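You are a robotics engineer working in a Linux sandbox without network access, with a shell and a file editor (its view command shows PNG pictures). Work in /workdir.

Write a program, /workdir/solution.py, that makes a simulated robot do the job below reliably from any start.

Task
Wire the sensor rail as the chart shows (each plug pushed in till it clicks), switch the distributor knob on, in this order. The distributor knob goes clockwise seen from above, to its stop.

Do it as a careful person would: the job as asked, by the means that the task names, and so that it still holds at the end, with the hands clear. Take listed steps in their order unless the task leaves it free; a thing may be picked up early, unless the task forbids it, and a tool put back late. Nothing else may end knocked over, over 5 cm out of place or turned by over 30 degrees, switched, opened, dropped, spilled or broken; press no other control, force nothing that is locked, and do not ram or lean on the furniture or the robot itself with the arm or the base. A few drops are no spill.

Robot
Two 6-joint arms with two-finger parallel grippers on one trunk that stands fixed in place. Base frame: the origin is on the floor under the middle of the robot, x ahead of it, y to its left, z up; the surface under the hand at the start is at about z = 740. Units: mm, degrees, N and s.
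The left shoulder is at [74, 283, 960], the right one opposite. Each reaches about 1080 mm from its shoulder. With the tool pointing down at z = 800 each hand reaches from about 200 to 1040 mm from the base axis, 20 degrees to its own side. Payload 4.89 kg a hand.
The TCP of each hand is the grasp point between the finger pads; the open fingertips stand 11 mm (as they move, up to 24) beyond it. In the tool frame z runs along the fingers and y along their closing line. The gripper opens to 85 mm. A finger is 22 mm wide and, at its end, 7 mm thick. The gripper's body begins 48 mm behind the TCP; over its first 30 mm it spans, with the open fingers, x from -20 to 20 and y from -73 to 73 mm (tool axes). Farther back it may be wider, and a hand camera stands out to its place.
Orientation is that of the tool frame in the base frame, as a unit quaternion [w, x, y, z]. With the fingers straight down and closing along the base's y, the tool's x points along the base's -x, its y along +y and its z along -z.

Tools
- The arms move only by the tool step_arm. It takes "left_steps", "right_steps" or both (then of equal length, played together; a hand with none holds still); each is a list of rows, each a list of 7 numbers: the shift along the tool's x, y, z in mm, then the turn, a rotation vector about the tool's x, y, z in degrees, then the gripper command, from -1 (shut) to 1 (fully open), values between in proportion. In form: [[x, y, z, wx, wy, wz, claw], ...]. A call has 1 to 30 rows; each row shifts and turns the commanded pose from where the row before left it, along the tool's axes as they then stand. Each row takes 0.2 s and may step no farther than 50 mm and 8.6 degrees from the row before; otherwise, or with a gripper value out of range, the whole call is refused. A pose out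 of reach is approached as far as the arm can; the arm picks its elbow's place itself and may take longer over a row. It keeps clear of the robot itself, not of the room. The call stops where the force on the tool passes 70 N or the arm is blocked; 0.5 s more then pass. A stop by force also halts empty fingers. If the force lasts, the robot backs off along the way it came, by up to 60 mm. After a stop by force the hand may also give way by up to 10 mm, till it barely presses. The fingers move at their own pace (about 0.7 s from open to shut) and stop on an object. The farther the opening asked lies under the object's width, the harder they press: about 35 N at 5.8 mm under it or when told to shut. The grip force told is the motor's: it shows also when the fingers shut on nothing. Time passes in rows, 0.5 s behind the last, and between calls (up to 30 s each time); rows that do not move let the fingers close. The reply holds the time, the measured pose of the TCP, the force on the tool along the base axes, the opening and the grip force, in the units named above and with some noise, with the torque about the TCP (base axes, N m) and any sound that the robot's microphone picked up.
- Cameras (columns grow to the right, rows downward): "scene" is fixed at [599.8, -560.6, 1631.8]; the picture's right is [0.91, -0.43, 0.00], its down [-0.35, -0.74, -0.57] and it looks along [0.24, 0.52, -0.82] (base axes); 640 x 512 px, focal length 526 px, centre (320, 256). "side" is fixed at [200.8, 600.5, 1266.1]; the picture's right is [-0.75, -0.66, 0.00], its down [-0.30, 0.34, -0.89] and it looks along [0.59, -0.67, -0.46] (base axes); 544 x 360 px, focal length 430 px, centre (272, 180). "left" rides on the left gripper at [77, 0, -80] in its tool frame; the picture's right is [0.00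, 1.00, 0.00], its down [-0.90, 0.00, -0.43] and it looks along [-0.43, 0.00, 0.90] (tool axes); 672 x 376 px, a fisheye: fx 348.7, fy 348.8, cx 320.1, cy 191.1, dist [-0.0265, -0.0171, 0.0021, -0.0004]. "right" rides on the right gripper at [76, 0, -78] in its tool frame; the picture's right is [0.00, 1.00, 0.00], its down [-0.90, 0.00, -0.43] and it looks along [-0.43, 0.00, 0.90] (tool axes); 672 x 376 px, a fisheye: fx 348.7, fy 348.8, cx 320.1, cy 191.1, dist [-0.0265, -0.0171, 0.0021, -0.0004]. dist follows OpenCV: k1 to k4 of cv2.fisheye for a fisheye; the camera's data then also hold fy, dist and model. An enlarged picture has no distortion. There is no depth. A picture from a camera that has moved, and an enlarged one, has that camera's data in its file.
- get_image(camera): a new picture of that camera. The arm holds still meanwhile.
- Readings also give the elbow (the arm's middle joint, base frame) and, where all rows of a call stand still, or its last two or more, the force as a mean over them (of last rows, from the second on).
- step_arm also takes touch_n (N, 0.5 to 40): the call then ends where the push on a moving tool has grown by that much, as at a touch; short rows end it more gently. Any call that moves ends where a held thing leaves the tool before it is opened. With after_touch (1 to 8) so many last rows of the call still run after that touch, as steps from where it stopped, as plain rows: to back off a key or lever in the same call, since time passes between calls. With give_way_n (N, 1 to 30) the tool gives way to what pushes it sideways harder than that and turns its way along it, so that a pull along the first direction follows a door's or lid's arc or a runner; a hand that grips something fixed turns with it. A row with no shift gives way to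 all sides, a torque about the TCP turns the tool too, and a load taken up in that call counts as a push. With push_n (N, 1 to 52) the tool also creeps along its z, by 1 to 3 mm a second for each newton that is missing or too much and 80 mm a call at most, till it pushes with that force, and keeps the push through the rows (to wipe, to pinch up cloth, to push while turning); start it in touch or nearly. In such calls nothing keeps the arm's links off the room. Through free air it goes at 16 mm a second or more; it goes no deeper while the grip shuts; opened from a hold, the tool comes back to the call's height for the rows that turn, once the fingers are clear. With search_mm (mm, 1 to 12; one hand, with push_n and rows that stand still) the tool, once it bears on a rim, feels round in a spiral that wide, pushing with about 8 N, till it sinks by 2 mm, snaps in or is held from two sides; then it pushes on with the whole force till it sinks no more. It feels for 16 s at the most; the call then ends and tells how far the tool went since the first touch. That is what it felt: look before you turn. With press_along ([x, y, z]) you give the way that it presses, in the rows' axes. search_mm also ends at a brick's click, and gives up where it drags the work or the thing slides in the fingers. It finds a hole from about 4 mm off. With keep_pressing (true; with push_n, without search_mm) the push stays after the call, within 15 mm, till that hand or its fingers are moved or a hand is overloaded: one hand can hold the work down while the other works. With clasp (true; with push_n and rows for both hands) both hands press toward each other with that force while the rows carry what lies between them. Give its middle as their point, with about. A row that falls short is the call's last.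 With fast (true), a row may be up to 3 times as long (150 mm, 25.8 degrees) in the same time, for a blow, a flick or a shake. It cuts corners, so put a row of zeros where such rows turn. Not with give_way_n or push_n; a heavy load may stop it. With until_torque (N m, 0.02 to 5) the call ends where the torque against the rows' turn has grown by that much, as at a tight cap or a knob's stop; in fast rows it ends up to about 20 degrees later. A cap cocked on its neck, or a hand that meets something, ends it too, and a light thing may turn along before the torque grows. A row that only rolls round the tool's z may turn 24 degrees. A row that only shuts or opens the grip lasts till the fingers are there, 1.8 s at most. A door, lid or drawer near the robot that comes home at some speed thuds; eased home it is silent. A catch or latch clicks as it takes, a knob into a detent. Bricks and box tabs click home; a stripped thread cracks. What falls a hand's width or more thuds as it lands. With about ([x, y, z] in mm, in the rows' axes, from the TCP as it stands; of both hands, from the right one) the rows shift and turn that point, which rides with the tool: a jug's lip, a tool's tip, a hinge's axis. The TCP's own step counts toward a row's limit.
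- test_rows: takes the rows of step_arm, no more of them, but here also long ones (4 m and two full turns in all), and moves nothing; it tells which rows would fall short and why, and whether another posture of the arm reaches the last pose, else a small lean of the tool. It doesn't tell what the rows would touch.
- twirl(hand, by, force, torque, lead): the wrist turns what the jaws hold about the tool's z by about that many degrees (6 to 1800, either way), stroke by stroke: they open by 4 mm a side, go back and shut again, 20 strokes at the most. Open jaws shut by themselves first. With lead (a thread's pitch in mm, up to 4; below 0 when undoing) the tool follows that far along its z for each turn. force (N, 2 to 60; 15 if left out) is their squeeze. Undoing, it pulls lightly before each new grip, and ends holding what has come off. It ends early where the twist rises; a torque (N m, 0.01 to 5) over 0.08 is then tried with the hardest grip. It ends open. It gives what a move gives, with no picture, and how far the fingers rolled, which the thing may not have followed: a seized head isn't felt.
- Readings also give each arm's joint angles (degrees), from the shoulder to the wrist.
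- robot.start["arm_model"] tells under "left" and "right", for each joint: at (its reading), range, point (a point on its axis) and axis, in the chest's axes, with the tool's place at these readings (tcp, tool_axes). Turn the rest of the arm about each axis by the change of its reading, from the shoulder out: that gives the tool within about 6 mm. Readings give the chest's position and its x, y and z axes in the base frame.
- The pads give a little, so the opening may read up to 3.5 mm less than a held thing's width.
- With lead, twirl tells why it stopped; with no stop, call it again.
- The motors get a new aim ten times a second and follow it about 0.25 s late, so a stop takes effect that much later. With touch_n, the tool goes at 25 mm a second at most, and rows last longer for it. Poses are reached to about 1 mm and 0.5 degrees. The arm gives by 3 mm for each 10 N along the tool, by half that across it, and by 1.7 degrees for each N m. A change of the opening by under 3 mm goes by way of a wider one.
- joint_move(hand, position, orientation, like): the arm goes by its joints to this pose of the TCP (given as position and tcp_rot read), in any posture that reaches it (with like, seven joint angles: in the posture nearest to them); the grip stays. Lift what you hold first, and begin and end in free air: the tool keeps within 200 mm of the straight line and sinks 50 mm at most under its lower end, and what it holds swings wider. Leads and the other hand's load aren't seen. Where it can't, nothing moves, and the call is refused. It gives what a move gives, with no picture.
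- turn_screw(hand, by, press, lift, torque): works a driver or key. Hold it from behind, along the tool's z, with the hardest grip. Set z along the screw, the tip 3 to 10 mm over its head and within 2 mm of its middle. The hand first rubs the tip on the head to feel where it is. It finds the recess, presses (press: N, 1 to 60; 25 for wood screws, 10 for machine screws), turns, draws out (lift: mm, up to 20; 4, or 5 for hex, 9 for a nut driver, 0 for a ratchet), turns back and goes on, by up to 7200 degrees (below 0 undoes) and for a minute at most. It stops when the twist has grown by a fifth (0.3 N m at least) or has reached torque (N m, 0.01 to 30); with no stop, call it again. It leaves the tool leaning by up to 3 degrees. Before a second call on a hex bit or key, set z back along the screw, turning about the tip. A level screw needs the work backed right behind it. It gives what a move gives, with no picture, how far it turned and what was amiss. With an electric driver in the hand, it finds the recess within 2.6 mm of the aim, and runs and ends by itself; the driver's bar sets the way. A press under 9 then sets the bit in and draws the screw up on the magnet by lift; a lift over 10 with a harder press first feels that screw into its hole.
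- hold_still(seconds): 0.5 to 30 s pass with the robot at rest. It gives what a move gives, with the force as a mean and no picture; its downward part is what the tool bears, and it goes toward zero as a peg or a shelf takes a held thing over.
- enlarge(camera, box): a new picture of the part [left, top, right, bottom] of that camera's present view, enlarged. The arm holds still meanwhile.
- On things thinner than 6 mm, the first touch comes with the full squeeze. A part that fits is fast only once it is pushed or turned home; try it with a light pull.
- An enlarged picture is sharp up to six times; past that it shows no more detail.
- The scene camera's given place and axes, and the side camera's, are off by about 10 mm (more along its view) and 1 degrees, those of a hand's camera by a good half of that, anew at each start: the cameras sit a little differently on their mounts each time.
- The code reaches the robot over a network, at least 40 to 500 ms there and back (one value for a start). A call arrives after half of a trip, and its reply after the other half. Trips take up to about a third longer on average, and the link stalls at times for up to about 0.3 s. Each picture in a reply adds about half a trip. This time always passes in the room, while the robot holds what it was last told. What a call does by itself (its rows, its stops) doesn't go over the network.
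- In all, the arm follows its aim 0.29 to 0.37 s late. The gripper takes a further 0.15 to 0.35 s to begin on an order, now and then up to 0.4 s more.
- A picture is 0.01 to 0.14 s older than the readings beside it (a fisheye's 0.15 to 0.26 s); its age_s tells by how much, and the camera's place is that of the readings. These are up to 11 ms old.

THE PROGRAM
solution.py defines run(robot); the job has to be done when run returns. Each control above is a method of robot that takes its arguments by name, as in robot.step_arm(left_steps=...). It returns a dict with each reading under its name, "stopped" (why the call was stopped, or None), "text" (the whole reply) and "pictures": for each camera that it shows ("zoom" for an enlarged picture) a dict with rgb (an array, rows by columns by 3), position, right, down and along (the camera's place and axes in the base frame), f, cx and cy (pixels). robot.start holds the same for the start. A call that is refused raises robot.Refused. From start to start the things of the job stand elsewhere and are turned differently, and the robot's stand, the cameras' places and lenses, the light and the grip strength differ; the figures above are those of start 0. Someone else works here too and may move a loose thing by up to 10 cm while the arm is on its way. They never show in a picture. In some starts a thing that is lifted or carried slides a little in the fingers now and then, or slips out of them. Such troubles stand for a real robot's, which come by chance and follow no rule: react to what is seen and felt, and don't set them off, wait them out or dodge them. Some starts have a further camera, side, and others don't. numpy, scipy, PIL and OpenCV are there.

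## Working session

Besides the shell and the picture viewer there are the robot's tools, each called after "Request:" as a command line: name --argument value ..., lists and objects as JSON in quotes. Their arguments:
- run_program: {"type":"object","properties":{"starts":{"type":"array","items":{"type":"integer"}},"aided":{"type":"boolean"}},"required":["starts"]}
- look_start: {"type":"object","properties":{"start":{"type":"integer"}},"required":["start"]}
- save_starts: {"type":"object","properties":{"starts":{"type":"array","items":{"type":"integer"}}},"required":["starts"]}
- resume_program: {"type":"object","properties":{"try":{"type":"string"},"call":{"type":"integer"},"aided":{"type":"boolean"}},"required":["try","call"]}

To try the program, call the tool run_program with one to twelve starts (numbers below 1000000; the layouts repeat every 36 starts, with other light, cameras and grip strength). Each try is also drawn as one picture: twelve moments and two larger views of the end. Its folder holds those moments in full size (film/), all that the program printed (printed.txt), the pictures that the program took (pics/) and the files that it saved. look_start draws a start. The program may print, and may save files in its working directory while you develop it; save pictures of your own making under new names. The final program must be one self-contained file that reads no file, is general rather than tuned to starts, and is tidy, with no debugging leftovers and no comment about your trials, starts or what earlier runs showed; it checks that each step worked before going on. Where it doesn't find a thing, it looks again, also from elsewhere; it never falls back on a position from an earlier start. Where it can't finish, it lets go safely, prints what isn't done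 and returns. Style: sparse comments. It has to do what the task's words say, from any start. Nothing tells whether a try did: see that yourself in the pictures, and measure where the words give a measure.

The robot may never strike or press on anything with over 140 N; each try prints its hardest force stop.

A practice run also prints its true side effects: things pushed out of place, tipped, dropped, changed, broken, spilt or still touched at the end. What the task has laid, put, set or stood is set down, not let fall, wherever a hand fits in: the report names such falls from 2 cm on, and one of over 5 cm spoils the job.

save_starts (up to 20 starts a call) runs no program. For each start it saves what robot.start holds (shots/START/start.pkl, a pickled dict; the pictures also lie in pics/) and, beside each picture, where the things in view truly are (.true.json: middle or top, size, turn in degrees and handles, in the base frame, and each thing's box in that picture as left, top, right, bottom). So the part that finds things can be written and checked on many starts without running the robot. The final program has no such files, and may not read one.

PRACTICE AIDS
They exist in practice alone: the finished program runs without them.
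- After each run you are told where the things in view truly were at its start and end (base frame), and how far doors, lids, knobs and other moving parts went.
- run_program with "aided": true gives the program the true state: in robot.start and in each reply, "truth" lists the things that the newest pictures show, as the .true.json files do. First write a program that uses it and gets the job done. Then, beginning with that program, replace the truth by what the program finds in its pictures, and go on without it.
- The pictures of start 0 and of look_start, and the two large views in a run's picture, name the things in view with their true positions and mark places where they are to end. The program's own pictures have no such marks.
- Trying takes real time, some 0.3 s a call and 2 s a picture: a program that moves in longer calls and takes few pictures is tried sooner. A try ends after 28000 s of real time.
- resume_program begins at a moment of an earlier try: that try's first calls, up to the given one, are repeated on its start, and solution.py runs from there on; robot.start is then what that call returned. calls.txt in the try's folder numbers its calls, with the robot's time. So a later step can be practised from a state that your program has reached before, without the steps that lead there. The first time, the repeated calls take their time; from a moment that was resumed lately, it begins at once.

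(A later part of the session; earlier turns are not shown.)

```bash
cd /workdir; cat src/a_base.py
```

```text
"""Wire the sensor rail as its chart shows, then switch the distributor on.

Lengths are in mm and angles in degrees. Once the rail is found, all places are in the rail frame: its origin
is on the table under the middle of the distributor's socket face, x points into the sockets, y left, z up.
"""
import itertools
from dataclasses import dataclass, replace
from functools import cache, cached_property
from operator import itemgetter

import cv2
import numpy as np
from scipy.ndimage import map_coordinates
from scipy.optimize import least_squares, minimize
from scipy.spatial import ConvexHull
from scipy.spatial.transform import Rotation

CHART = [("CLAMP", "PORT 2", "yellow"), ("STOP", "PORT 1", "yellow"), ("LIFT", "PORT 5", "black"),
         ("EJECT", "PORT 4", "black"), ("PART", "PORT 8", "yellow"), ("TOOL", "PORT 6", "yellow")]

TABLE_Z = 740.0
TABLE_EDGE = -318.0
PORTS = {f"PORT {n}": 135.0 - 30 * n for n in range(1, 9)}
SOCKETS = {"CLAMP": 290.0, "STOP": 230.0, "LIFT": 170.0, **PORTS, "EJECT": -170.0, "PART": -230.0, "TOOL": -290.0}
SOCKET_Z = 45.0
RAIL_TOP = 77.0
PLATE_END, PLATE_TOP = 326.0, 25.0
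SEATED_X = -17.0
KNOB = np.array([35.0, 75.0, 83.0])
LAMP = np.array([36.0, 15.0, 79.0])

# Places along a plug's axis, from its middle.
TAIL, BODY_REAR, BODY_MIDDLE, BODY_FRONT, TIP = -27.0, -17.0, -5.0, 7.0, 27.0
PLUG_R = 7.0
CABLE_R = 2.3
CABLE_LENGTH = 382.0
HANG = 228.0

MOST_DOUBT = 40.0

FINGERTIP = 23.6
OPENING, CABLE_OPENING = 22.0, 16.0
PLUG_WIDTHS, CABLE_WIDTHS = (11.5, 15.2), (2.0, 6.0)
X, Y, Z = np.eye(3)


class Trouble(Exception):
    """A step that did not work."""


def unit(v):
    v = np.asarray(v, float)
    return v / (np.linalg.norm(v, axis=-1, keepdims=True) + 1e-12)


def heading(yaw):
    a = np.radians(yaw)
    return np.stack([np.cos(a), np.sin(a), np.zeros_like(a)], -1)


def yaw_of(v):
    v = np.asarray(v)
    return np.degrees(np.arctan2(v[..., 1], v[..., 0]))


def wrap(angle):
    return (angle + 180) % 360 - 180


def turn(axes, *angles):
    return Rotation.from_euler(axes, angles if len(angles) > 1 else angles[0], degrees=True).as_matrix()


def tool_axes(yaw=0.0, pitch=0.0, roll=0.0):
    """Fingers down, leaning ahead by pitch, with the hand's camera behind them."""
    return turn("ZYX", yaw, -pitch, roll) @ np.diag([-1.0, 1.0, -1.0])


def lattice(origin, down, right, rows, cols):
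    return origin + np.asarray(rows)[:, None, None] * down + np.asarray(cols)[None, :, None] * right


def socket_point(name):
    return np.array([0.0, SOCKETS[name], SOCKET_Z])


class View:
    """A picture with its camera. mount corrects the camera's given pose; frame is the frame of all points."""

    def __init__(self, picture, mount=np.zeros(6), frame=(np.eye(3), np.zeros(3))):
        self.picture = picture
        self.rgb = picture["rgb"]
        axes = Rotation.from_matrix(np.array([picture[k] for k in ("right", "down", "along")]).T).as_matrix()
        self.eye = frame[0].T @ (np.asarray(picture["position"]) + axes @ mount[:3] - frame[1])
        self.axes = frame[0].T @ axes @ Rotation.from_rotvec(mount[3:], degrees=True).as_matrix()
        self.focal = np.array([picture["f"], picture.get("fy", picture["f"])])
        self.centre = np.array([picture["cx"], picture["cy"]])
        self.dist = picture["dist"] if picture.get("model") == "fisheye" else None

    def project(self, points):
        q = (np.asarray(points, float) - self.eye) @ self.axes
        if self.dist is None:
            return q[..., :2] / np.maximum(q[..., 2:], 1e-3) * self.focal + self.centre
        r = np.hypot(q[..., 0], q[..., 1]) + 1e-9
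        t = np.arctan2(r, q[..., 2])
        bent = t * (1 + sum(k * t ** (2 * i + 2) for i, k in enumerate(self.dist)))
        return q[..., :2] * (bent / r)[..., None] * self.focal + self.centre

    def warp(self, points):
        """The colours at a lattice of points, and which of the points are in the picture."""
        uv = self.project(points).astype(np.float32)
        rows, cols = self.rgb.shape[:2]
        seen = (uv > 1).all(-1) & (uv[..., 0] < cols - 2) & (uv[..., 1] < rows - 2)
        image = cv2.remap(self.rgb, uv[..., 0], uv[..., 1], cv2.INTER_LINEAR, borderMode=cv2.BORDER_REPLICATE)
        return image.astype(np.float32), seen

    def at_height(self, points, z):
        """Where the lines of sight through the points reach the height z."""
        sight = np.asarray(points, float) - self.eye
        return self.eye + sight * ((z - self.eye[2]) / sight[..., 2])[..., None]


class Hand:
    def __init__(self, robot, side):
        self.robot, self.side = robot, side
        self.sign = 1 if side == "left" else -1
        self.frame = (np.eye(3), np.zeros(3))
        self.mount = np.zeros(6)
        self.claw = 1.0
        self.heard = ""
        self.parked = False
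        self._read(robot.start)
        self.aim = self.measured
        self.lens = robot.start["pictures"][side]
        camera = View(self.lens, frame=self.measured)
        self.camera_at, self.camera_axes = camera.eye, camera.axes

        model = robot.start["arm_model"][side]
        points, axes = np.array(model["point"]), np.array(model["axis"])
        self.shoulder = points[0] + robot.start["chest position"]
        self.arm_length = sum(np.linalg.norm(np.cross(points[i + 1] - points[i], axes[1])) for i in (2, 3))
        self.arm_offset = abs((points[6] - points[0]) @ axes[1])
        self.wrist_link = abs((points[6] - points[4]) @ axes[5])
        self.tool_length = abs((np.array(model["tcp"]) - points[5]) @ axes[6])

    def _read(self, reply):
        w, x, y, z = reply[f"{self.side}_tcp_rot"]
        self.measured = (Rotation.from_quat([x, y, z, w]).as_matrix(), np.array(reply[f"{self.side}_position"]))
        self.reply = reply
        self.opening = reply[f"{self.side}_opening"]
        self._listen(reply)

    def _listen(self, reply):
        self.heard += " ".join(line for line in reply["text"].splitlines() if line.startswith("heard"))
        return reply

    @property
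    def position(self):
        return self.frame[0].T @ (self.measured[1] - self.frame[1])

    @property
    def axes(self):
        return self.frame[0].T @ self.measured[0]

    @property
    def target(self):
        return self.frame[0].T @ (self.aim[1] - self.frame[1])

    @property
    def force(self):
        return self.frame[0].T @ self.reply[f"{self.side}_ft_force"]

    def point(self, in_tool):
        return self.position + self.axes @ in_tool

    def spare_reach(self, position, axes):
        """How far the arm is from being stretched out at this pose, or from meeting the trunk or the other arm."""
        place, along = self.frame[0] @ position + self.frame[1], self.frame[0] @ axes[:, 2]
        x, y, z = place - self.tool_length * (along + Z)
        nearest = np.interp(self.sign * y, [200, 283, 380], [230, 290, 320]) - 0.3 * np.clip(z - 765, 0, 200)
        room = min(x - nearest, self.sign * place[1] + 90 + 1.3 * max(0, place[0] - 290))
        wrist = place - self.tool_length * along - self.shoulder
        out = np.hypot(*wrist[:2])
        if out < 1.3 * self.arm_offset:
            return -100.0
        ahead = heading(yaw_of(wrist) + self.sign * np.degrees(np.arcsin(self.arm_offset / out)))
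        link = unit(np.cross(along, np.cross(Z, ahead)))
        inner = wrist - self.wrist_link * link * np.sign(link @ ahead)
        return min(room, self.arm_length - np.hypot(inner @ ahead, inner[2]))

    def reaches(self, poses):
        return all(self.spare_reach(*pose) > 10 for pose in poses)

    def move(self, position, axes=None, **how):
        return self.follow([(position, axes)], **how)

    def shift(self, by, **how):
        return self.move(self.target + by, **how)

    def follow(self, poses, opening=None, step=35.0, settle=0, **limits):
        """Go through the poses in straight lines. Returns why the robot stopped, or None."""
        if opening is not None:
            self.claw = float(np.clip(opening / 42.5 - 1, -1, 1))
        self.parked = False
        rot, pos = self.aim
        rows = []
        for position, axes in poses:
            goal = self.frame[0] @ position + self.frame[1]
            spin = np.zeros(3) if axes is None else Rotation.from_matrix(rot.T @ self.frame[0] @ axes).as_rotvec()
            n = max(1, int(np.ceil(max(np.linalg.norm(goal - pos) / step, np.degrees(np.linalg.norm(spin)) / 8))))
            stride = (goal - pos) / n
            for _ in range(n):
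                row = [*(rot.T @ stride), *np.degrees(spin / n), self.claw]
                rot, pos = rot @ Rotation.from_rotvec(spin / n).as_matrix(), pos + stride
                rows.append(([float(v) for v in row], (rot, pos)))
        rows += [([0.0] * 6 + [self.claw], (rot, pos))] * settle
        for first in range(0, len(rows), 30):
            batch = rows[first:first + 30]
            self._read(self.robot.step_arm(**{f"{self.side}_steps": [row for row, _ in batch]}, **limits))
            self.aim = batch[-1][1]
            if self.reply["stopped"]:
                self.aim = self.measured
                return self.reply["stopped"]
        if np.linalg.norm(self.force) < 3:
            # The robot's own aim is not reported, so ours is drawn toward where the unloaded tool really is.
            error = self.measured[1] - pos
            share = 1.0 if np.linalg.norm(error) > 6 else 0.3
            twist = Rotation.from_matrix(rot.T @ self.measured[0]).as_rotvec()
            self.aim = (rot @ Rotation.from_rotvec(share * twist).as_matrix(), pos + share * error)
        return None

    def go(self, poses, **how):
        """A move through free air that has to arrive."""
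        stopped = self.follow(poses, **how)
        if stopped or np.linalg.norm(self.position - poses[-1][0]) > 10:
            raise Trouble(f"the {self.side} hand did not arrive: {stopped or 'it fell short'}")

    def grip(self, opening):
        self.shift(np.zeros(3), opening=opening)

    def trim(self, error_of, tolerance, tries=4):
        """Nudge the tool till error_of() is small: the joints stick, so one move may miss by a millimetre or two."""
        for _ in range(tries):
            if np.linalg.norm(error_of()) < tolerance:
                break
            self.shift(0.8 * error_of())

    def camera_pose(self, eye, axes):
        """The tool's pose that puts the camera at eye."""
        return eye - axes @ (self.camera_at + self.camera_axes @ self.mount[:3]), axes

    def facing(self, point, distance, axes):
        return self.camera_pose(point - distance * axes @ self.camera_axes[:, 2], axes)

    def look(self, at=None):
        """A picture from the hand's camera, enlarged around the points at, if given."""
        if at is None:
            return View(self._listen(self.robot.get_image(camera=self.side))["pictures"][self.side], self.mount, self.frame)
        rot, pos = self.measured
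        lens = dict(self.lens, position=pos + rot @ self.camera_at)
        lens["right"], lens["down"], lens["along"] = (rot @ self.camera_axes).T
        uv = View(lens, self.mount, self.frame).project(np.reshape(at, (-1, 3)))
        size = np.array(self.lens["rgb"].shape[1::-1])
        low = np.clip(uv.min(0) - 3, 0, size - 40)
        high = np.clip(uv.max(0) + 3, low + 40, size)
        reply = self._listen(self.robot.enlarge(camera=self.side, box=[int(v) for v in (*low, *high)]))
        return View(reply["pictures"]["zoom"], self.mount, self.frame)

    def rise(self, height):
        """Straight up to this height over the table."""
        lack = TABLE_Z + height - self.measured[1][2]
        return [(self.target + lack * Z, None)] if lack > 5 else []

    def park(self):
        if not self.parked:
            place = self.frame[0].T @ (np.array([380.0, 680.0 * self.sign, 1130.0]) - self.frame[1])
            self.follow(self.rise(200) + [(place, self.frame[0].T @ tool_axes())], step=48)
            self.parked = True


def disc(radius, inner=-1.0):
    r = np.hypot(*np.mgrid[-int(radius):int(radius) + 1, -int(radius):int(radius) + 1])
    return ((r <= radius) & (r > inner)).astype(np.float32)


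def mean_over(image, kernel):
    return cv2.filter2D(image, -1, kernel / kernel.sum())


def peaks(score, radius, floor):
    """Local maxima as (row, column), the best first."""
    top = (score >= cv2.dilate(score, disc(radius).astype(np.uint8))) & (score > floor)
    found = []
    for p in sorted(np.argwhere(top), key=lambda p: -score[tuple(p)]):
        if all(np.hypot(*(p - q)) > radius for q in found):
            found.append(p)
    return found


def spot_distributor(view):
    """A rough rail frame from the big amber block in a picture, or None."""
    ground = lattice(Z * (TABLE_Z + RAIL_TOP), X, Y, np.arange(300, 1150, 2.0), np.arange(-700, 700, 2.0))
    image, seen = view.warp(ground)
    hue, saturation, value = cv2.split(cv2.cvtColor(image.astype(np.uint8), cv2.COLOR_RGB2HSV))
    amber = (seen & (hue > 15) & (hue < 34) & (saturation > 130) & (value > 45)).astype(np.float32)
    solid = (mean_over(amber, disc(9)) > 0.45).astype(np.uint8)
    count, labels, stats, _ = cv2.connectedComponentsWithStats(solid)
    for label in 1 + np.argsort(-stats[1:count, cv2.CC_STAT_AREA]):
        points = ground[labels == label][:, :2]
        spread, directions = np.linalg.eigh(np.cov(points.T)) if len(points) > 1200 else (np.zeros(2), None)
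        if 200 < np.sqrt(12 * spread[1]) < 330 and np.sqrt(12 * spread[0]) < 130:
            inward = directions[:, 0] * np.sign(directions[0, 0])
            back = np.percentile((points - points.mean(0)) @ inward, 97)
            return turn("z", yaw_of(inward)), np.array([*(points.mean(0) + (back - 48) * inward), TABLE_Z])
    return None


def find_ports(view):
    """The pixels of the eight port holes, from port 1 on, or None."""
    pitch = 0.25
    face = lattice(SOCKET_Z * Z, -Z, -Y, np.arange(-55, 55, pitch), np.arange(-190, 190, pitch))
    image, seen = view.warp(face)
    red, chroma = image[..., 0], image[..., 0] - image[..., 2]
    rim = disc(5.5 / pitch, 4 / pitch)
    bright = mean_over(red, rim) + 5
    amber = np.minimum(mean_over(chroma, rim) / bright, 0.6)
    score = (1 - mean_over(red, disc(2.6 / pitch)) / bright) * np.maximum(amber, 0)
    score *= cv2.erode(seen.astype(np.uint8), disc(24).astype(np.uint8), borderValue=0)
    spots = np.array(peaks(score, 10 / pitch, 0.12)[:12])
    if len(spots) < 8:
        return None
    holes = []
    offsets = np.mgrid[-18:19, -18:19]
    for row, col in spots:
        patch = red[row - 18:row + 19, col - 18:col + 19]
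        dark, light = np.percentile(patch, [10, 75])
        weight = np.clip((0.3 * dark + 0.7 * light - patch) / (0.5 * (light - dark) + 1e-6), 0, 1) * disc(18)
        holes.append(face[row, col] - pitch * (offsets * weight).sum((1, 2)) @ [Z, Y] / weight.sum())
    basis = np.vander(np.arange(8.0), 4)
    for chosen in itertools.combinations(holes, 8):
        row = np.array(sorted(chosen, key=lambda p: -p[1]))
        even = basis @ np.linalg.lstsq(basis, row, rcond=None)[0]
        if np.abs(row - even).max() < 0.6 and 150 < row[0, 1] - row[7, 1] < 300:
            return view.project(row)
    return None


def fit_mount(hand, sightings):
    """Fit the camera's mounting error and the rail frame to the port holes seen from several poses."""
    ports = np.array([socket_point(name) for name in PORTS])

    def frame_of(v):
        return turn("z", v[9]), v[6:9].copy()

    def residuals(v):
        errors = [v[:3] / 10, v[3:6], [(v[8] - TABLE_Z) / 5]]
        for picture, pixels in sightings:
            view = View(picture, v[:6], frame_of(v))
            mm_per_pixel = np.linalg.norm(ports - view.eye, axis=1)[:, None] / view.focal
            errors.append(((view.project(ports) - pixels) * mm_per_pixel).ravel() / 0.3)
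        return np.concatenate(errors)

    fit = least_squares(residuals, [*hand.mount, *hand.frame[1], yaw_of(hand.frame[0][:, 0])], loss="soft_l1")
    hand.mount, hand.frame = fit.x[:6], frame_of(fit.x)
    return 0.3 * np.sqrt(np.mean(fit.fun[7:].reshape(len(sightings), -1) ** 2, axis=1))


def calibrate(hand):
    middle = SOCKET_Z * Z
    toward = 0.6 * yaw_of(hand.frame[0].T @ (hand.frame[1] - hand.shoulder))
    poses = [(330, 0, 18, 0), (250, 28, 20, 0), (230, 0, 36, 0), (250, -28, 20, 0), (240, 0, 2, 0),
             (250, 0, 22, 18), (250, 0, 22, -18), (380, 0, 10, 0), (300, 15, 30, 0), (300, -15, 30, 0)]
    sightings = []
    for count, (nearest, yaw, pitch, roll) in enumerate(poses, 1):
        axes = tool_axes(toward + yaw, pitch, roll)
        options = (hand.facing(middle, distance, axes) for distance in range(nearest, 480, 15))
        pose = next((p for p in options if hand.spare_reach(*p) > 15), None)
        if pose is None or hand.follow([pose], opening=85, settle=3):
            continue
        span = 150 if sightings else 175
        view = hand.look(lattice(middle, Z, Y, [-30, 30], [-span, span]))
        pixels = find_ports(view)
        if pixels is not None:
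            sightings.append((view.picture, pixels))
            errors = fit_mount(hand, sightings)
            if errors.max() > 0.6 and len(sightings) > 3:
                del sightings[errors.argmax()]
                errors = fit_mount(hand, sightings)
            if count >= 7 and len(sightings) >= 5 and errors.max() < 0.6:
                return
    raise Trouble(f"the {hand.side} camera could not make out the distributor's ports")


def find_rail(hand):
    for y, pitch in ((-100, 20), (-300, 15), (100, 15), (-100, 35), (-100, 0)):
        hand.follow([(np.array([470.0, y, 1150.0]), tool_axes(0, pitch))], opening=0, settle=1)
        frame = spot_distributor(hand.look())
        if frame is not None:
            return frame
    raise Trouble("the distributor was not found")
```

```bash
cd /workdir; cat src/b_see.py
```

```text
def sample(image, cells):
    flat = np.reshape(cells, (-1, 2)).T
    return map_coordinates(image, flat, order=1, mode="nearest").reshape(np.shape(cells)[:-1])


def distance_to(point, points):
    return np.linalg.norm(points - point, axis=-1).min()


def rail_blocks():
    """The rail as boxes, each given by its spans in x, y and z."""
    blocks = [((1, 55), (-PLATE_END, PLATE_END), (0, PLATE_TOP)), ((0, 55), (-126, 126), (PLATE_TOP, RAIL_TOP))]
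    return blocks + [((0, 55), (y - 19, y + 19), (PLATE_TOP, RAIL_TOP)) for y in SOCKETS.values() if abs(y) > 126]


class TopView:
    """Pictures from one viewpoint, laid flat on the table: how yellow and how black each place is."""

    def __init__(self, views, xs, ys, pitch=1.0, height=4.0):
        self.view, self.pitch, self.height = views[0], pitch, height
        self.corner = np.array([xs[0], ys[0]], float)
        self.ground = lattice(height * Z, X, Y, np.arange(*xs, pitch), np.arange(*ys, pitch))
        hidden = np.zeros(self.ground.shape[:2], np.uint8)
        for spans in rail_blocks() + [((30, 400), (-PLATE_END, PLATE_END), (0, 1))]:
            outline = self.cells(list(itertools.product(*spans)))[:, ::-1]
            cv2.fillConvexPoly(hidden, cv2.convexHull(outline.round().astype(np.int32)), 1)
        hidden = cv2.dilate(hidden, disc(1.5 / pitch).astype(np.uint8))
        self.known = np.zeros(hidden.shape, np.float32)
        self.colour = {"yellow": self.known.copy(), "black": self.known.copy()}
        self.image = np.zeros(self.ground.shape, np.float32)
        for view in views:
            image, seen = view.warp(self.ground)
            seen &= hidden == 0
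            light = image[seen & (self.ground[..., 0] > min(-280, xs[1] - 30))]
            if len(light) < 100:
                continue
            image /= np.median(light[light.sum(1) >= np.median(light.sum(1))], axis=0)
            value = image.max(-1)
            tint = (image[..., 0] + image[..., 1]) / 2 - image[..., 2]
            plain = np.where(seen & (tint < 0.25 * value), 150 * value, 130).clip(0, 255).astype(np.uint8)
            small = cv2.resize(plain, None, fx=pitch / 2, fy=pitch / 2, interpolation=cv2.INTER_AREA)
            backdrop = cv2.resize(cv2.medianBlur(small, 23), value.shape[::-1]).astype(np.float32) / 150 + 0.01
            yellow = tint / (0.7 * value + 0.3 * backdrop + 0.05)
            self.colour["yellow"][seen] = np.clip((yellow - 0.15) / 0.4, 0, 1)[seen]
            self.colour["black"][seen] = np.clip((0.75 - value / backdrop) / 0.4, 0, 1)[seen]
            self.known[seen] = np.clip(backdrop / 0.25 - 1, 0, 1)[seen]
            self.image[seen] = image[seen]
        self.colour["black"] *= 1 - self.colour["yellow"]

    def cells(self, points):
        return (self.view.at_height(points, self.height)[..., :2] - self.corner) / self.pitch

    def at(self, image, points):
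        return sample(image, self.cells(points))

    def hide(self, plug):
        line = self.cells(plug.along(np.array([TAIL + 3, TIP])))[:, ::-1].round().astype(np.int32)
        for image in (self.known, *self.colour.values()):
            cv2.polylines(image, [line], False, 0, round(16 / self.pitch))


@dataclass(eq=False)
class Plug:
    colour: str
    position: np.ndarray
    yaw: float
    score: float = 1.0
    socket: str = None
    dip: float = 0.0

    @property
    def axes(self):
        return turn("ZY", self.yaw, self.dip)

    def along(self, u):
        way = heading(self.yaw) * np.cos(np.radians(self.dip)) - Z * np.sin(np.radians(self.dip))
        return self.position + np.multiply.outer(u, way)

    @cached_property
    def points(self):
        return self.along(np.arange(BODY_REAR, TIP - 5, 4))


@cache
def seated_plug(colour, socket):
    return Plug(colour, socket_point(socket) + SEATED_X * X, 0.0, socket=socket)


def still_seated(top, plug):
    """Whether the rear of a plug shows where it was pushed in."""
    shown = []
    for across in (-2, 0, 2):
        points = plug.along(np.arange(TAIL - 6, BODY_REAR, 1.5)) + across * Y
        known = top.at(top.known, points)
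        shown.append(1 - (known * (1 - top.at(top.colour[plug.colour], points))).sum() / (known.sum() + 1))
    return max(shown) > 0.45


def plug_likeness(top, shade, positions, yaws):
    """How much the colour map looks like a plug with its cable at each of these poses, up to about 1."""
    ahead, left = heading(yaws)[..., None, :], heading(yaws + 90)[..., None, :]

    def patch(us, vs):
        u, v = np.array(list(itertools.product(us, vs)), float).T[..., None]
        return top.at(shade, positions[..., None, :] + u * ahead + v * left).mean(-1)

    body = np.array([patch(us, (side * 2, side * 5)) for us in ((-16, -12, -8), (-3, 1, 5)) for side in (-1, 1)])
    flanks = np.array([patch((-16, -9, -2, 5), (side * 11,)) for side in (-1, 1)])
    shoulders = np.array([patch((-23, -27, -31), (side * 7,)) for side in (-1, 1)])
    cable = patch((-22, -26, -31, -36), (0,))
    collar, beyond = patch((11, 15), (-4, 0, 4)), patch((32, 37), (0,))
    clutter = 0.4 * flanks.min(0) + 0.3 * flanks.mean(0) + 0.4 * shoulders.min(0) + 0.1 * shoulders.mean(0)
    return 0.4 * body.min(0) + 0.35 * body.mean(0) + 0.25 * cable - clutter - 0.3 * collar - 0.1 * beyond


def find_plugs(top, colour, most, floor=0.36):
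    """The plugs of one colour that lie on the table, the clearest first."""
    shade = cv2.GaussianBlur(top.colour[colour], None, 0.8 / top.pitch)
    every = slice(None, None, round(2 / top.pitch))
    thick = (mean_over(shade * top.known, disc(5.5 / top.pitch)) > 0.4)[every, every]
    bodies = top.view.at_height(top.ground[every, every][thick], PLUG_R)
    bodies = bodies[np.argsort(-top.at(mean_over(shade, disc(6 / top.pitch)), bodies))[:2500]]
    yaws = np.arange(-180, 180, 12.0)
    middles = bodies[:, None] - BODY_MIDDLE * heading(yaws)
    scores = plug_likeness(top, shade, middles, np.broadcast_to(yaws, middles.shape[:2]))
    plugs = []
    for i in np.argsort(-scores.max(1)):
        k = scores[i].argmax()
        if scores[i, k] < floor or len(plugs) == most:
            break
        if all(distance_to(bodies[i], p.along(np.arange(TAIL - 8, TIP, 2))) > 10 for p in plugs):
            plugs.append(Plug(colour, middles[i, k], yaws[k], scores[i, k]))
    return plugs


def trace(top, plug, ends, stride=4.0, beam=250):
    """Follow the cable from a plug by a beam search. Returns {end: (cost, path)} for the ends that it reaches."""
    own = cv2.GaussianBlur(top.colour[plug.colour], None, 1.2 / top.pitch)
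    other = cv2.dilate(sum(top.colour.values()) - top.colour[plug.colour], disc(1 / top.pitch).astype(np.uint8))
    miss = np.minimum(np.clip(1 - own / 0.85, 0, 1) ** 2, 1 - 0.75 * np.maximum(other, 1 - top.known))
    ends = [end for end in ends if end is not plug and end.colour == plug.colour]
    tails, necks = (top.cells([p.along(u) for p in ends + [plug]]) * top.pitch for u in (TAIL, BODY_REAR))
    inward = yaw_of(necks - tails)
    angle = np.radians(inward[-1] + np.array([165, 172, 180, 188, 195]))
    place, bend, cost = np.tile(tails[-1], (5, 1)), np.zeros(5), np.zeros(5)
    bends = np.radians([-24, -16, -11, -7, -3, 0, 3, 7, 11, 16, 24])
    history, arrivals = [], {}
    for step in range(1, int(1.12 * CABLE_LENGTH / stride)):
        parent = np.repeat(np.arange(len(cost)), len(bends))
        new_bend = np.tile(bends, len(cost))
        angle = angle[parent] + new_bend
        place = place[parent] + stride * np.stack([np.cos(angle), np.sin(angle)], -1)
        cost = cost[parent] + 15 * (new_bend - bend[parent]) ** 2 + 2 * new_bend ** 2
        cost += 2 * sample(miss, place / top.pitch)
        order = np.argsort(cost)
        key = np.column_stack([place[order] / 2, angle[order] / 0.12]).round() @ [1e7, 1e3, 1]
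        keep = order[np.sort(np.unique(key, return_index=True)[1])[:beam]]
        place, angle, cost = place[keep], angle[keep], cost[keep]
        bend = 0.6 * bend[parent[keep]] + 0.4 * new_bend[keep]
        history.append((place, parent[keep]))
        surplus = step * stride - CABLE_LENGTH
        if surplus < -90:
            continue
        for end, tail, way_in in zip(ends, tails, inward):
            total = cost + (np.linalg.norm(place - tail, axis=1) / 3) ** 2 + (surplus / 9) ** 2
            total += (wrap(np.degrees(angle) - way_in) / 20) ** 2
            if total.min() < arrivals.get(end, (60,))[0]:
                arrivals[end] = (total.min(), step, total.argmin())
    found = {}
    for end, (total, steps, index) in arrivals.items():
        path = []
        for places, parents in history[steps - 1::-1]:
            path.append(places[index])
            index = parents[index]
        path = np.array([tails[-1]] + path[::-1]) + top.corner
        run = stride * np.arange(len(path))
        drop = [SOCKET_Z, 42, 20 if plug.socket and end.socket else CABLE_R]
        heights = [np.interp(s, [0, 30, 190], drop) if p.socket else CABLE_R + 0 * s for p, s in ((plug, run), (end, run[::-1]))]
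        found[end] = (total, top.view.at_height(np.column_stack([path, np.full(len(path), top.height)]), np.maximum(*heights)))
    return found


@dataclass(eq=False)
class Lead:
    """Its ends are the left and the right plug as seen from the cable's middle; path runs from left to right."""
    ends: tuple
    path: np.ndarray
    doubt: float = 0.0

    @property
    def colour(self):
        return self.ends[0].colour

    @property
    def loose(self):
        return [plug for plug in self.ends if plug.socket is None]

    @cached_property
    def points(self):
        return np.concatenate([self.path[::2], *(plug.points for plug in self.ends)])

    @cached_property
    def middle(self):
        return self.points.mean(0)

    @property
    def bend(self):
        return self.path[len(self.path) // 2]

    def index_of(self, plug):
        return 0 if plug is self.ends[0] else len(self.path) - 1

    def has(self, plug):
        return any(end.colour == plug.colour and np.linalg.norm(end.position - plug.position) < 9 for end in self.ends)


def find_leads(top, colour, count, seated, before):
    """Up to count leads of a colour. Plugs that still lie where they lay before are taken to keep their partners."""
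    plugs = seated + find_plugs(top, colour, 2 * count - len(seated) + 3)
    options = {}
    for plug in plugs:
        for end, (cost, path) in trace(top, plug, plugs).items():
            cost += sum(20 * max(0.0, 0.8 - p.score) for p in (plug, end))
            owners = [next((lead for lead in before if lead.has(p)), None) for p in (plug, end)]
            cost += -4 if owners[0] and owners[0] is owners[1] else 3 * sum(o is not None for o in owners)
            middle = path[len(path) // 2]
            leftward = np.cross(end.position - middle, plug.position - middle)[2] > 0
            lead = Lead((plug, end), path, cost) if leftward else Lead((end, plug), path[::-1], cost)
            pair = frozenset(lead.ends)
            if lead.loose and cost < (options[pair].doubt if pair in options else MOST_DOUBT):
                options[pair] = lead
    choices = (c for n in range(count + 1) for c in itertools.combinations(options.values(), n)
               if len({end for lead in c for end in lead.ends}) == 2 * n)
    return list(min(choices, key=lambda c: sum(lead.doubt - MOST_DOUBT * (3 - len(lead.loose)) for lead in c)))


def close_view(view, point):
    return TopView([view], (point[0] - 65, point[0] + 65), (point[1] - 65, point[1] + 65), 0.25, PLUG_R)


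def find_again(top, guess):
    """The plug nearest to where one was seen before, or None if none is near."""
    near = [p for p in find_plugs(top, guess.colour, 6, 0.25) if abs(wrap(p.yaw - guess.yaw)) < 40
            and np.linalg.norm(p.position - guess.position) < 22]
    return max(near, key=lambda p: p.score - np.linalg.norm(p.position - guess.position) / 50, default=None)


def outline_contrast(top, shade, plug, blur):
    """How sharply the colour ends along the outline of a plug."""
    us = np.array([-25.0, -23, -21, -19.5, *np.linspace(-14, 6, 9)])
    radii = np.interp(us, [-26.5, -17, -16], [2.8, 4.6, 6.8])[:, None]
    way, sight = plug.axes[:, 0], unit(top.view.eye - plug.position)
    side = unit(np.cross(sight, way))
    arc = np.radians(np.arange(-50, 51, 20))[:, None]
    rim = plug.along(BODY_FRONT + 0.4) + 6.8 * (np.cos(arc) * np.cross(way, side) + np.sin(arc) * side)
    points = np.concatenate([plug.along(us) + radii * side, plug.along(us) - radii * side, rim])
    outward = np.repeat([side, -side, way], [len(us), len(us), len(arc)], axis=0)
    inner, outer = top.at(shade, np.array([points - blur * outward, points + blur * outward]))
    return (inner - outer).mean()


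def fit_plug(tops, guess):
    """A plug's pose from close views. It may lie aslant or on a cable; guess is its pose as if it lay flat in the first."""
    def flat(v):
        return replace(guess, position=np.array([v[0], v[1], PLUG_R]), yaw=v[2] * 3)

    def raised(v):
        plug = flat(v)
        ends = tops[0].view.at_height(plug.along(np.array([BODY_REAR, BODY_FRONT])), PLUG_R + 2 * v[3] + np.array([v[4], -v[4]]))
        way = unit(ends[1] - ends[0])
        return replace(plug, position=ends[1] - BODY_FRONT * way, yaw=float(yaw_of(way)), dip=-np.degrees(np.arcsin(way[2])))

    def fit(model, starts, views, blurs):
        for blur in blurs:
            shades = [cv2.GaussianBlur(top.colour[guess.colour], None, 0.7 * blur / top.pitch) for top in views]
            cost = lambda v: -np.mean([outline_contrast(top, shade, model(v), blur) for top, shade in zip(views, shades)])
            start = np.array(min(starts, key=cost))
            simplex = start + blur * np.eye(len(start) + 1, len(start), -1)
            best = minimize(cost, start, method="Nelder-Mead", options={"initial_simplex": simplex, "xatol": 0.03, "fatol": 1e-3})
            starts = [best.x]
        return best.x, -best.fun

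    starts = [[*guess.along(u)[:2], guess.yaw / 3 + twist] for u in (-3.0, 0.0, 3.0) for twist in (-2, 0, 2)]
    first, _ = fit(flat, starts, tops[:1], (1.5, 0.6))
    level, level_score = fit(flat, [first], tops, (0.6,))
    starts = [[*first, lift, slant] for lift in np.arange(0, 18, 1.0) for slant in np.arange(-4, 9, 1.0)]
    free, free_score = fit(raised, starts, tops, (1.5, 0.6))
    if level_score > 0.9 * free_score:
        return replace(flat(level), score=level_score)
    return replace(raised(free), score=free_score)


def find_cable(top, colour, point, yaw):
    """The place and direction of a cable near where it was seen before, or None."""
    shifts, yaws = np.meshgrid(np.arange(-12, 12.1, 0.5), yaw + np.arange(-21, 22, 3.0))
    middles = point + shifts[..., None] * heading(np.array(yaw + 90))
    lines = middles[..., None, :] + np.arange(-12, 13, 2)[:, None] * heading(yaws)[..., None, :]
    shade = lambda across: top.at(top.colour[colour], lines + across * heading(yaws + 90)[..., None, :]).mean(-1)
    score = (shade(-1.3) + shade(1.3) - shade(-4) - shade(4)) / 2 - np.abs(shifts) / 80
    best = np.unravel_index(score.argmax(), score.shape)
    return (middles[best], yaws[best]) if score[best] > 0.3 else None


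def clutter_beside(top, colours, point, yaw, inner, outer):
    """The area of these colours where the fingers would come down on either side of a point."""
    across = np.arange(inner, outer, 0.5)
    zone = lattice(point, heading(np.array(yaw)), heading(np.array(yaw + 90)), np.arange(-13, 13, 0.5), [*across, *-across])
    return sum((top.at(top.colour[colour], zone) > 0.75).sum() for colour in colours) / 4
```

```bash
cd /workdir; cat src/c_plan.py
```

```text
def grasp_pose(point, yaw, pitch=0.0):
    """The tool's pose with its fingertips on either side of the point: on the table, unless the point is raised."""
    axes = tool_axes(yaw, pitch)
    height = FINGERTIP * np.cos(np.radians(pitch)) + 11 * abs(np.sin(np.radians(pitch))) + max(0.0, point[2] - PLUG_R - 2)
    return point + axes[:, 2] * (height - point[2]) / axes[2, 2], axes


def arch(point, yaw, hang, forward):
    """The poses that raise a lead by a point of its cable, in an arc toward its plugs, till it hangs clear of all else."""
    position, axes = grasp_pose(point, yaw)
    places = [position + (1 - np.cos(t)) * forward + hang * np.sin(t) * Z for t in np.radians(np.arange(0, 91, 15))]
    return [(place, axes) for place in places + [places[-1] + 60 * Z]]


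def laying(hand, spot, yaw, hang):
    """The poses that lay a hanging lead out on a spot, its plugs touching first, or None if the hand cannot reach them."""
    bend = np.array([max(spot.bend[0], TABLE_EDGE + 0.6 * (hang - HANG)), spot.bend[1], CABLE_R])
    upright = arch(bend, np.copysign(90, yaw), hang, (HANG + 10) * X)[::-1]
    for lean in (0, -15, 15, 28):
        tilt = turn("y", lean)
        poses = [(place + FINGERTIP * (tilt @ Z - Z) + abs(lean) / 6 * Z, tilt @ axes) for place, axes in upright]
        if hand.reaches([poses[0], poses[-1]]):
            return poses
    return None


def can_raise(hand, lead):
    forward = 0.6 * ((lead.ends[0].position + lead.ends[1].position) / 2 - lead.bend)
    within = hand.reaches(arch(lead.bend, yaw, HANG, forward)[-1] for yaw in (-90, 90))
    return within and any(hand.reaches([grasp_pose(lead.path[len(lead.path) // 2 + i], 90)]) for i in (0, -10, 10))


def gripper_gap(pose, points, opening=OPENING):
    """How far the nearest of the points is outside the gripper's outline, which takes in the room between the fingers."""
    x, y, z = ((points - pose[0]) @ pose[1]).T
    back = FINGERTIP - z
    half = opening / 2
    wide = np.interp(back, [6, 9, 38, 50, 95], [half + 6.5, half + 13.5, half + 13.5, half + 31, 68])
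    deep = np.interp(back, [36, 40, 58, 62, 106, 110], [11, 14, 14, 20, 20, 56])
    return np.maximum(np.maximum(np.abs(y) - wide, np.abs(x) - deep), -back - 8).min(initial=99.0)


def crowding(pose, plugs=(), cables=(), opening=OPENING):
    """How much plugs and cables are in the way of a grasp: 0 not at all, 0.6 just touching, up to 1.3."""
    gaps = [gripper_gap(pose, plug.points, opening) - PLUG_R for plug in plugs]
    gaps += [gripper_gap(pose, cable, opening) - CABLE_R for cable in cables]
    return float(np.clip(0.6 - min(gaps, default=99) / 15, 0, 1.3))


def outline(*groups):
    return ConvexHull(np.concatenate(groups)[:, :2]).equations


def depth_in(area, points):
    """How far the deepest of the points is inside a convex outline; below 0 if all are outside."""
    return -(points[:, :2] @ area[:, :2].T + area[:, 2]).max(1).min()


def polyline(corners, count):
    return np.concatenate([np.linspace(p, q, count, endpoint=False) for p, q in itertools.pairwise(corners)])


def wire_sockets(wire):
    return sorted(wire[:2], key=lambda name: -SOCKETS[name])


def partner_of(socket):
    wire = next(wire for wire in CHART if socket in wire)
    return wire[1 - wire.index(socket)]


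@cache
def rail_points():
    points = [np.stack(np.meshgrid(*(np.linspace(a, b, int(b - a) // 7 + 2) for a, b in spans)), -1).reshape(-1, 3)
              for spans in rail_blocks() + [((20, 50), (60, 90), (RAIL_TOP, 98))]]
    return np.concatenate(points)


@cache
def finished(wire):
    """The loop that a wire is expected to make."""
    ends = tuple(seated_plug(wire[2], name) for name in wire_sockets(wire))
    middle, tail = (ends[0].position + ends[1].position) / 2 * Y, SEATED_X + TAIL
    half = ends[0].position[1] - middle[1]
    apex = tail - 28 - np.sqrt(136 ** 2 - (half - 28) ** 2)
    leg = polyline([(tail, half, SOCKET_Z), (tail - 28, 0.93 * half, 42), (apex + 22, 32, 22), (apex + 6, 18, 15), (apex, 0, 15)], 12)
    return Lead(ends, np.concatenate([leg, leg[::-1] * [1, -1, 1]]) + middle)


@cache
def layouts(colour):
    """The ways in which a lead can be laid out afresh: as a U with its plugs toward the rail."""
    leads = []
    for x, y in itertools.product((TABLE_EDGE + 222, TABLE_EDGE + 192), np.arange(-540, 541, 20.0)):
        ends = tuple(Plug(colour, np.array([x, y + aside, PLUG_R]), 0.0) for aside in (46, -46))
        leg = polyline([(TAIL, 46, CABLE_R), (-170, 34, CABLE_R), (-192, 0, CABLE_R)], 15)
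        leads.append(Lead(ends, np.concatenate([leg, leg[::-1] * [1, -1, 1]]) + [x, y, 0]))
    return leads


def swung(colour, socket, yaw):
    """The loose plug of a lead whose other plug is in the socket, with its half of the cable turned by yaw."""
    bend = np.array([-203, SOCKETS[socket] + np.clip(yaw, -40, 40), PLUG_R])
    return Plug(colour, bend + 190 * heading(np.array(yaw)), yaw)


def trailing(plug, socket):
    """Where a plug is expected once the other plug of its lead is in the socket: the stiff cable pushes it ahead."""
    aside = plug.position[1] - SOCKETS[socket]
    x = min(plug.position[0] + 22, np.interp(abs(aside), [290, 380], [-20, -100]))
    aside = np.sign(aside) * max(np.interp(abs(aside), [0, 170, 260, 320, 450], [0, 170, 230, 260, 285]), -1.1 * x)
    return Plug(plug.colour, np.array([x, SOCKETS[socket] + aside, PLUG_R]), float(yaw_of([x + 205, 0.65 * aside])))


@cache
def usual_grasp(plug):
    return grasp_pose(plug.along(BODY_MIDDLE), plug.yaw, 15)


@cache
def crowded_by(plug, lead):
    return crowding(usual_grasp(plug), lead.ends, [lead.path])


@cache
def footprint(lead):
    return outline(lead.points)


@cache
def overlap(lead, other):
    """How much two leads would lie on each other: 0 well apart, about 1 just touching, up to 3."""
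    depth = max(depth_in(footprint(lead), other.points), depth_in(footprint(other), lead.points))
    return float(np.clip(1.4 + depth / 14, 0, 3))


@cache
def hindrance(plug, wire):
    """What a finished wire costs a loose plug: it may be in the fingers' way, or enclose the plug."""
    enclosed = np.clip(0.5 + depth_in(footprint(finished(wire)), plug.position[None]) / 40, 0, 1)
    return max(crowded_by(plug, finished(wire)), 0.8 * enclosed)


class Step:
    """A wire laid with a lead, beginning with the lead's end k."""

    def __init__(self, lead, k, wire, can_bring):
        self.lead, self.wire = lead, wire
        self.first, second = lead.ends[k], lead.ends[1 - k]
        self.socket = wire_sockets(wire)[k]
        self.later = trailing(second, self.socket)
        aside = (SOCKETS[self.socket] - second.position[1]) * (1 - 2 * k)
        crossed = min(distance_to(point, lead.path[-len(lead.path) // 3:]) for point in lead.path[:len(lead.path) // 3]) < 14
        self.effort = np.linalg.norm(self.first.position - socket_point(self.socket)) / 800 + 1.2 * crossed
        self.effort += np.clip((60 - aside) / 40, 0, 3) + max(0, aside - 290) / 60 + max(0, abs(self.first.yaw) - 55) / 40
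        self.effort += 2 * crowding(usual_grasp(self.first), [second])
        if self.effort < 3 or lead not in layouts(lead.colour):
            self.effort += 9 * (not can_bring(self.first, self.socket)) + 1.2 * (not can_bring(self.later, partner_of(self.socket)))
        self.area = outline(lead.points, finished(wire).points, self.later.points)
        self.hindered_by, self.blocked_by = cache(self._hindered_by), cache(self._blocked_by)

    def _hindered_by(self, wire):
        on_plugs = hindrance(self.first, wire) + max(hindrance(plug, wire) for plug in (*self.lead.ends, self.later))
        return 1.3 * on_plugs + 0.1 * overlap(self.lead, finished(wire))

    def _blocked_by(self, lead):
        depth = depth_in(self.area, lead.points)
        if depth < -45:
            return 0.0
        return float(np.clip(0.8 + depth / 14, 0, 3)) + 2 * crowded_by(self.first, lead) + 1.5 * crowded_by(self.later, lead)

    def cost(self, wires):
        return self.effort + sum(self.hindered_by(wire) for wire in CHART if wire not in wires)


class Planner:
    """Chooses the order of the wires, their leads, and which leads are to be laid out afresh or put aside first."""

    def __init__(self, hands, can_bring, can_lift, tried_spots):
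        self.tried_spots = tried_spots
        self.move_cost = 1 + max(0, len(tried_spots) - 3) / 3
        self.lifters = cache(lambda lead: {hand for hand in hands if can_lift(lead) and can_raise(hand, lead)})
        self.layers = cache(lambda spot: {hand for hand in hands if laying(hand, spot, 90, HANG)})
        self.step = cache(lambda lead, k, wire: Step(lead, k, wire, can_bring))
        self.spots = cache(lambda colour: [spot for spot in layouts(colour) if self.layers(spot)])
        self.fresh_steps, self.moving, self.best = cache(self._fresh_steps), cache(self._moving), cache(self._best)

    def _fresh_steps(self, wire, wires):
        near = [spot for spot in self.spots(wire[2]) if abs(spot.middle[1] - finished(wire).middle[1]) < 200]
        options = sorted(((step.cost(wires), step) for step in (self.step(spot, k, wire) for spot in near for k in (0, 1))), key=itemgetter(0))
        return [option for option in options[:24] if option[0] < options[0][0] + 0.7]

    def _moving(self, lead, spot):
        relays = 1 if self.lifters(lead) & self.layers(spot) else 2.3 if self.lifters(lead) else 50
        repeats = sum(np.linalg.norm(tried.middle - spot.middle) < 15 for tried in self.tried_spots)
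        return relays * self.move_cost + np.linalg.norm(lead.middle - spot.middle) / 1200 + 0.8 * repeats

    def _best(self, lying, put_aside, wires, order):
        best = (np.inf, ())
        for wire, source in itertools.product(order[:1] or wires, lying | put_aside):
            if source.colour != wire[2]:
                continue
            ways = [(cost + self.moving(source, step.lead), step) for cost, step in self.fresh_steps(wire, wires)]
            if source in lying:
                ways += [(step.cost(wires), step) for step in (self.step(source, k, wire) for k in (0, 1))]
            limits = {lead: self.move_cost + 0.2 if self.lifters(lead) else np.inf for lead in lying - {source}}
            for cost, step in ways:
                cost += sum(min(step.blocked_by(lead), limit) for lead, limit in limits.items())
                if cost < best[0]:
                    aside = frozenset(lead for lead, limit in limits.items() if step.blocked_by(lead) > limit)
                    rest, steps = self.best(lying - aside - {source}, (put_aside | aside) - {source}, wires - {wire}, order[1:])
                    if cost + rest < best[0]:
                        best = (cost + rest, ((source, step, aside),) + steps)
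        return best if best[1] else (0.0, ())

    def plan(self, leads, wires, order=()):
        """The cost and the steps, each as (its lead as that lies now, step, leads to put aside before it)."""
        return self.best(frozenset(leads), frozenset(), frozenset(wires), tuple(order))

    def parking(self, lead, leads, wires, order, clash):
        """Spots for a lead, each with its cost. clash tells what speaks against a spot right now."""
        spots = [spot for spot in self.spots(lead.colour) if self.lifters(lead) & self.layers(spot)]
        spots = sorted(((clash(spot), spot) for spot in spots), key=itemgetter(0))
        return [(cost + self.plan({*leads, spot} - {lead}, wires, order)[0] + self.moving(lead, spot), spot)
                for cost, spot in spots if cost < spots[0][0] + 2]
```

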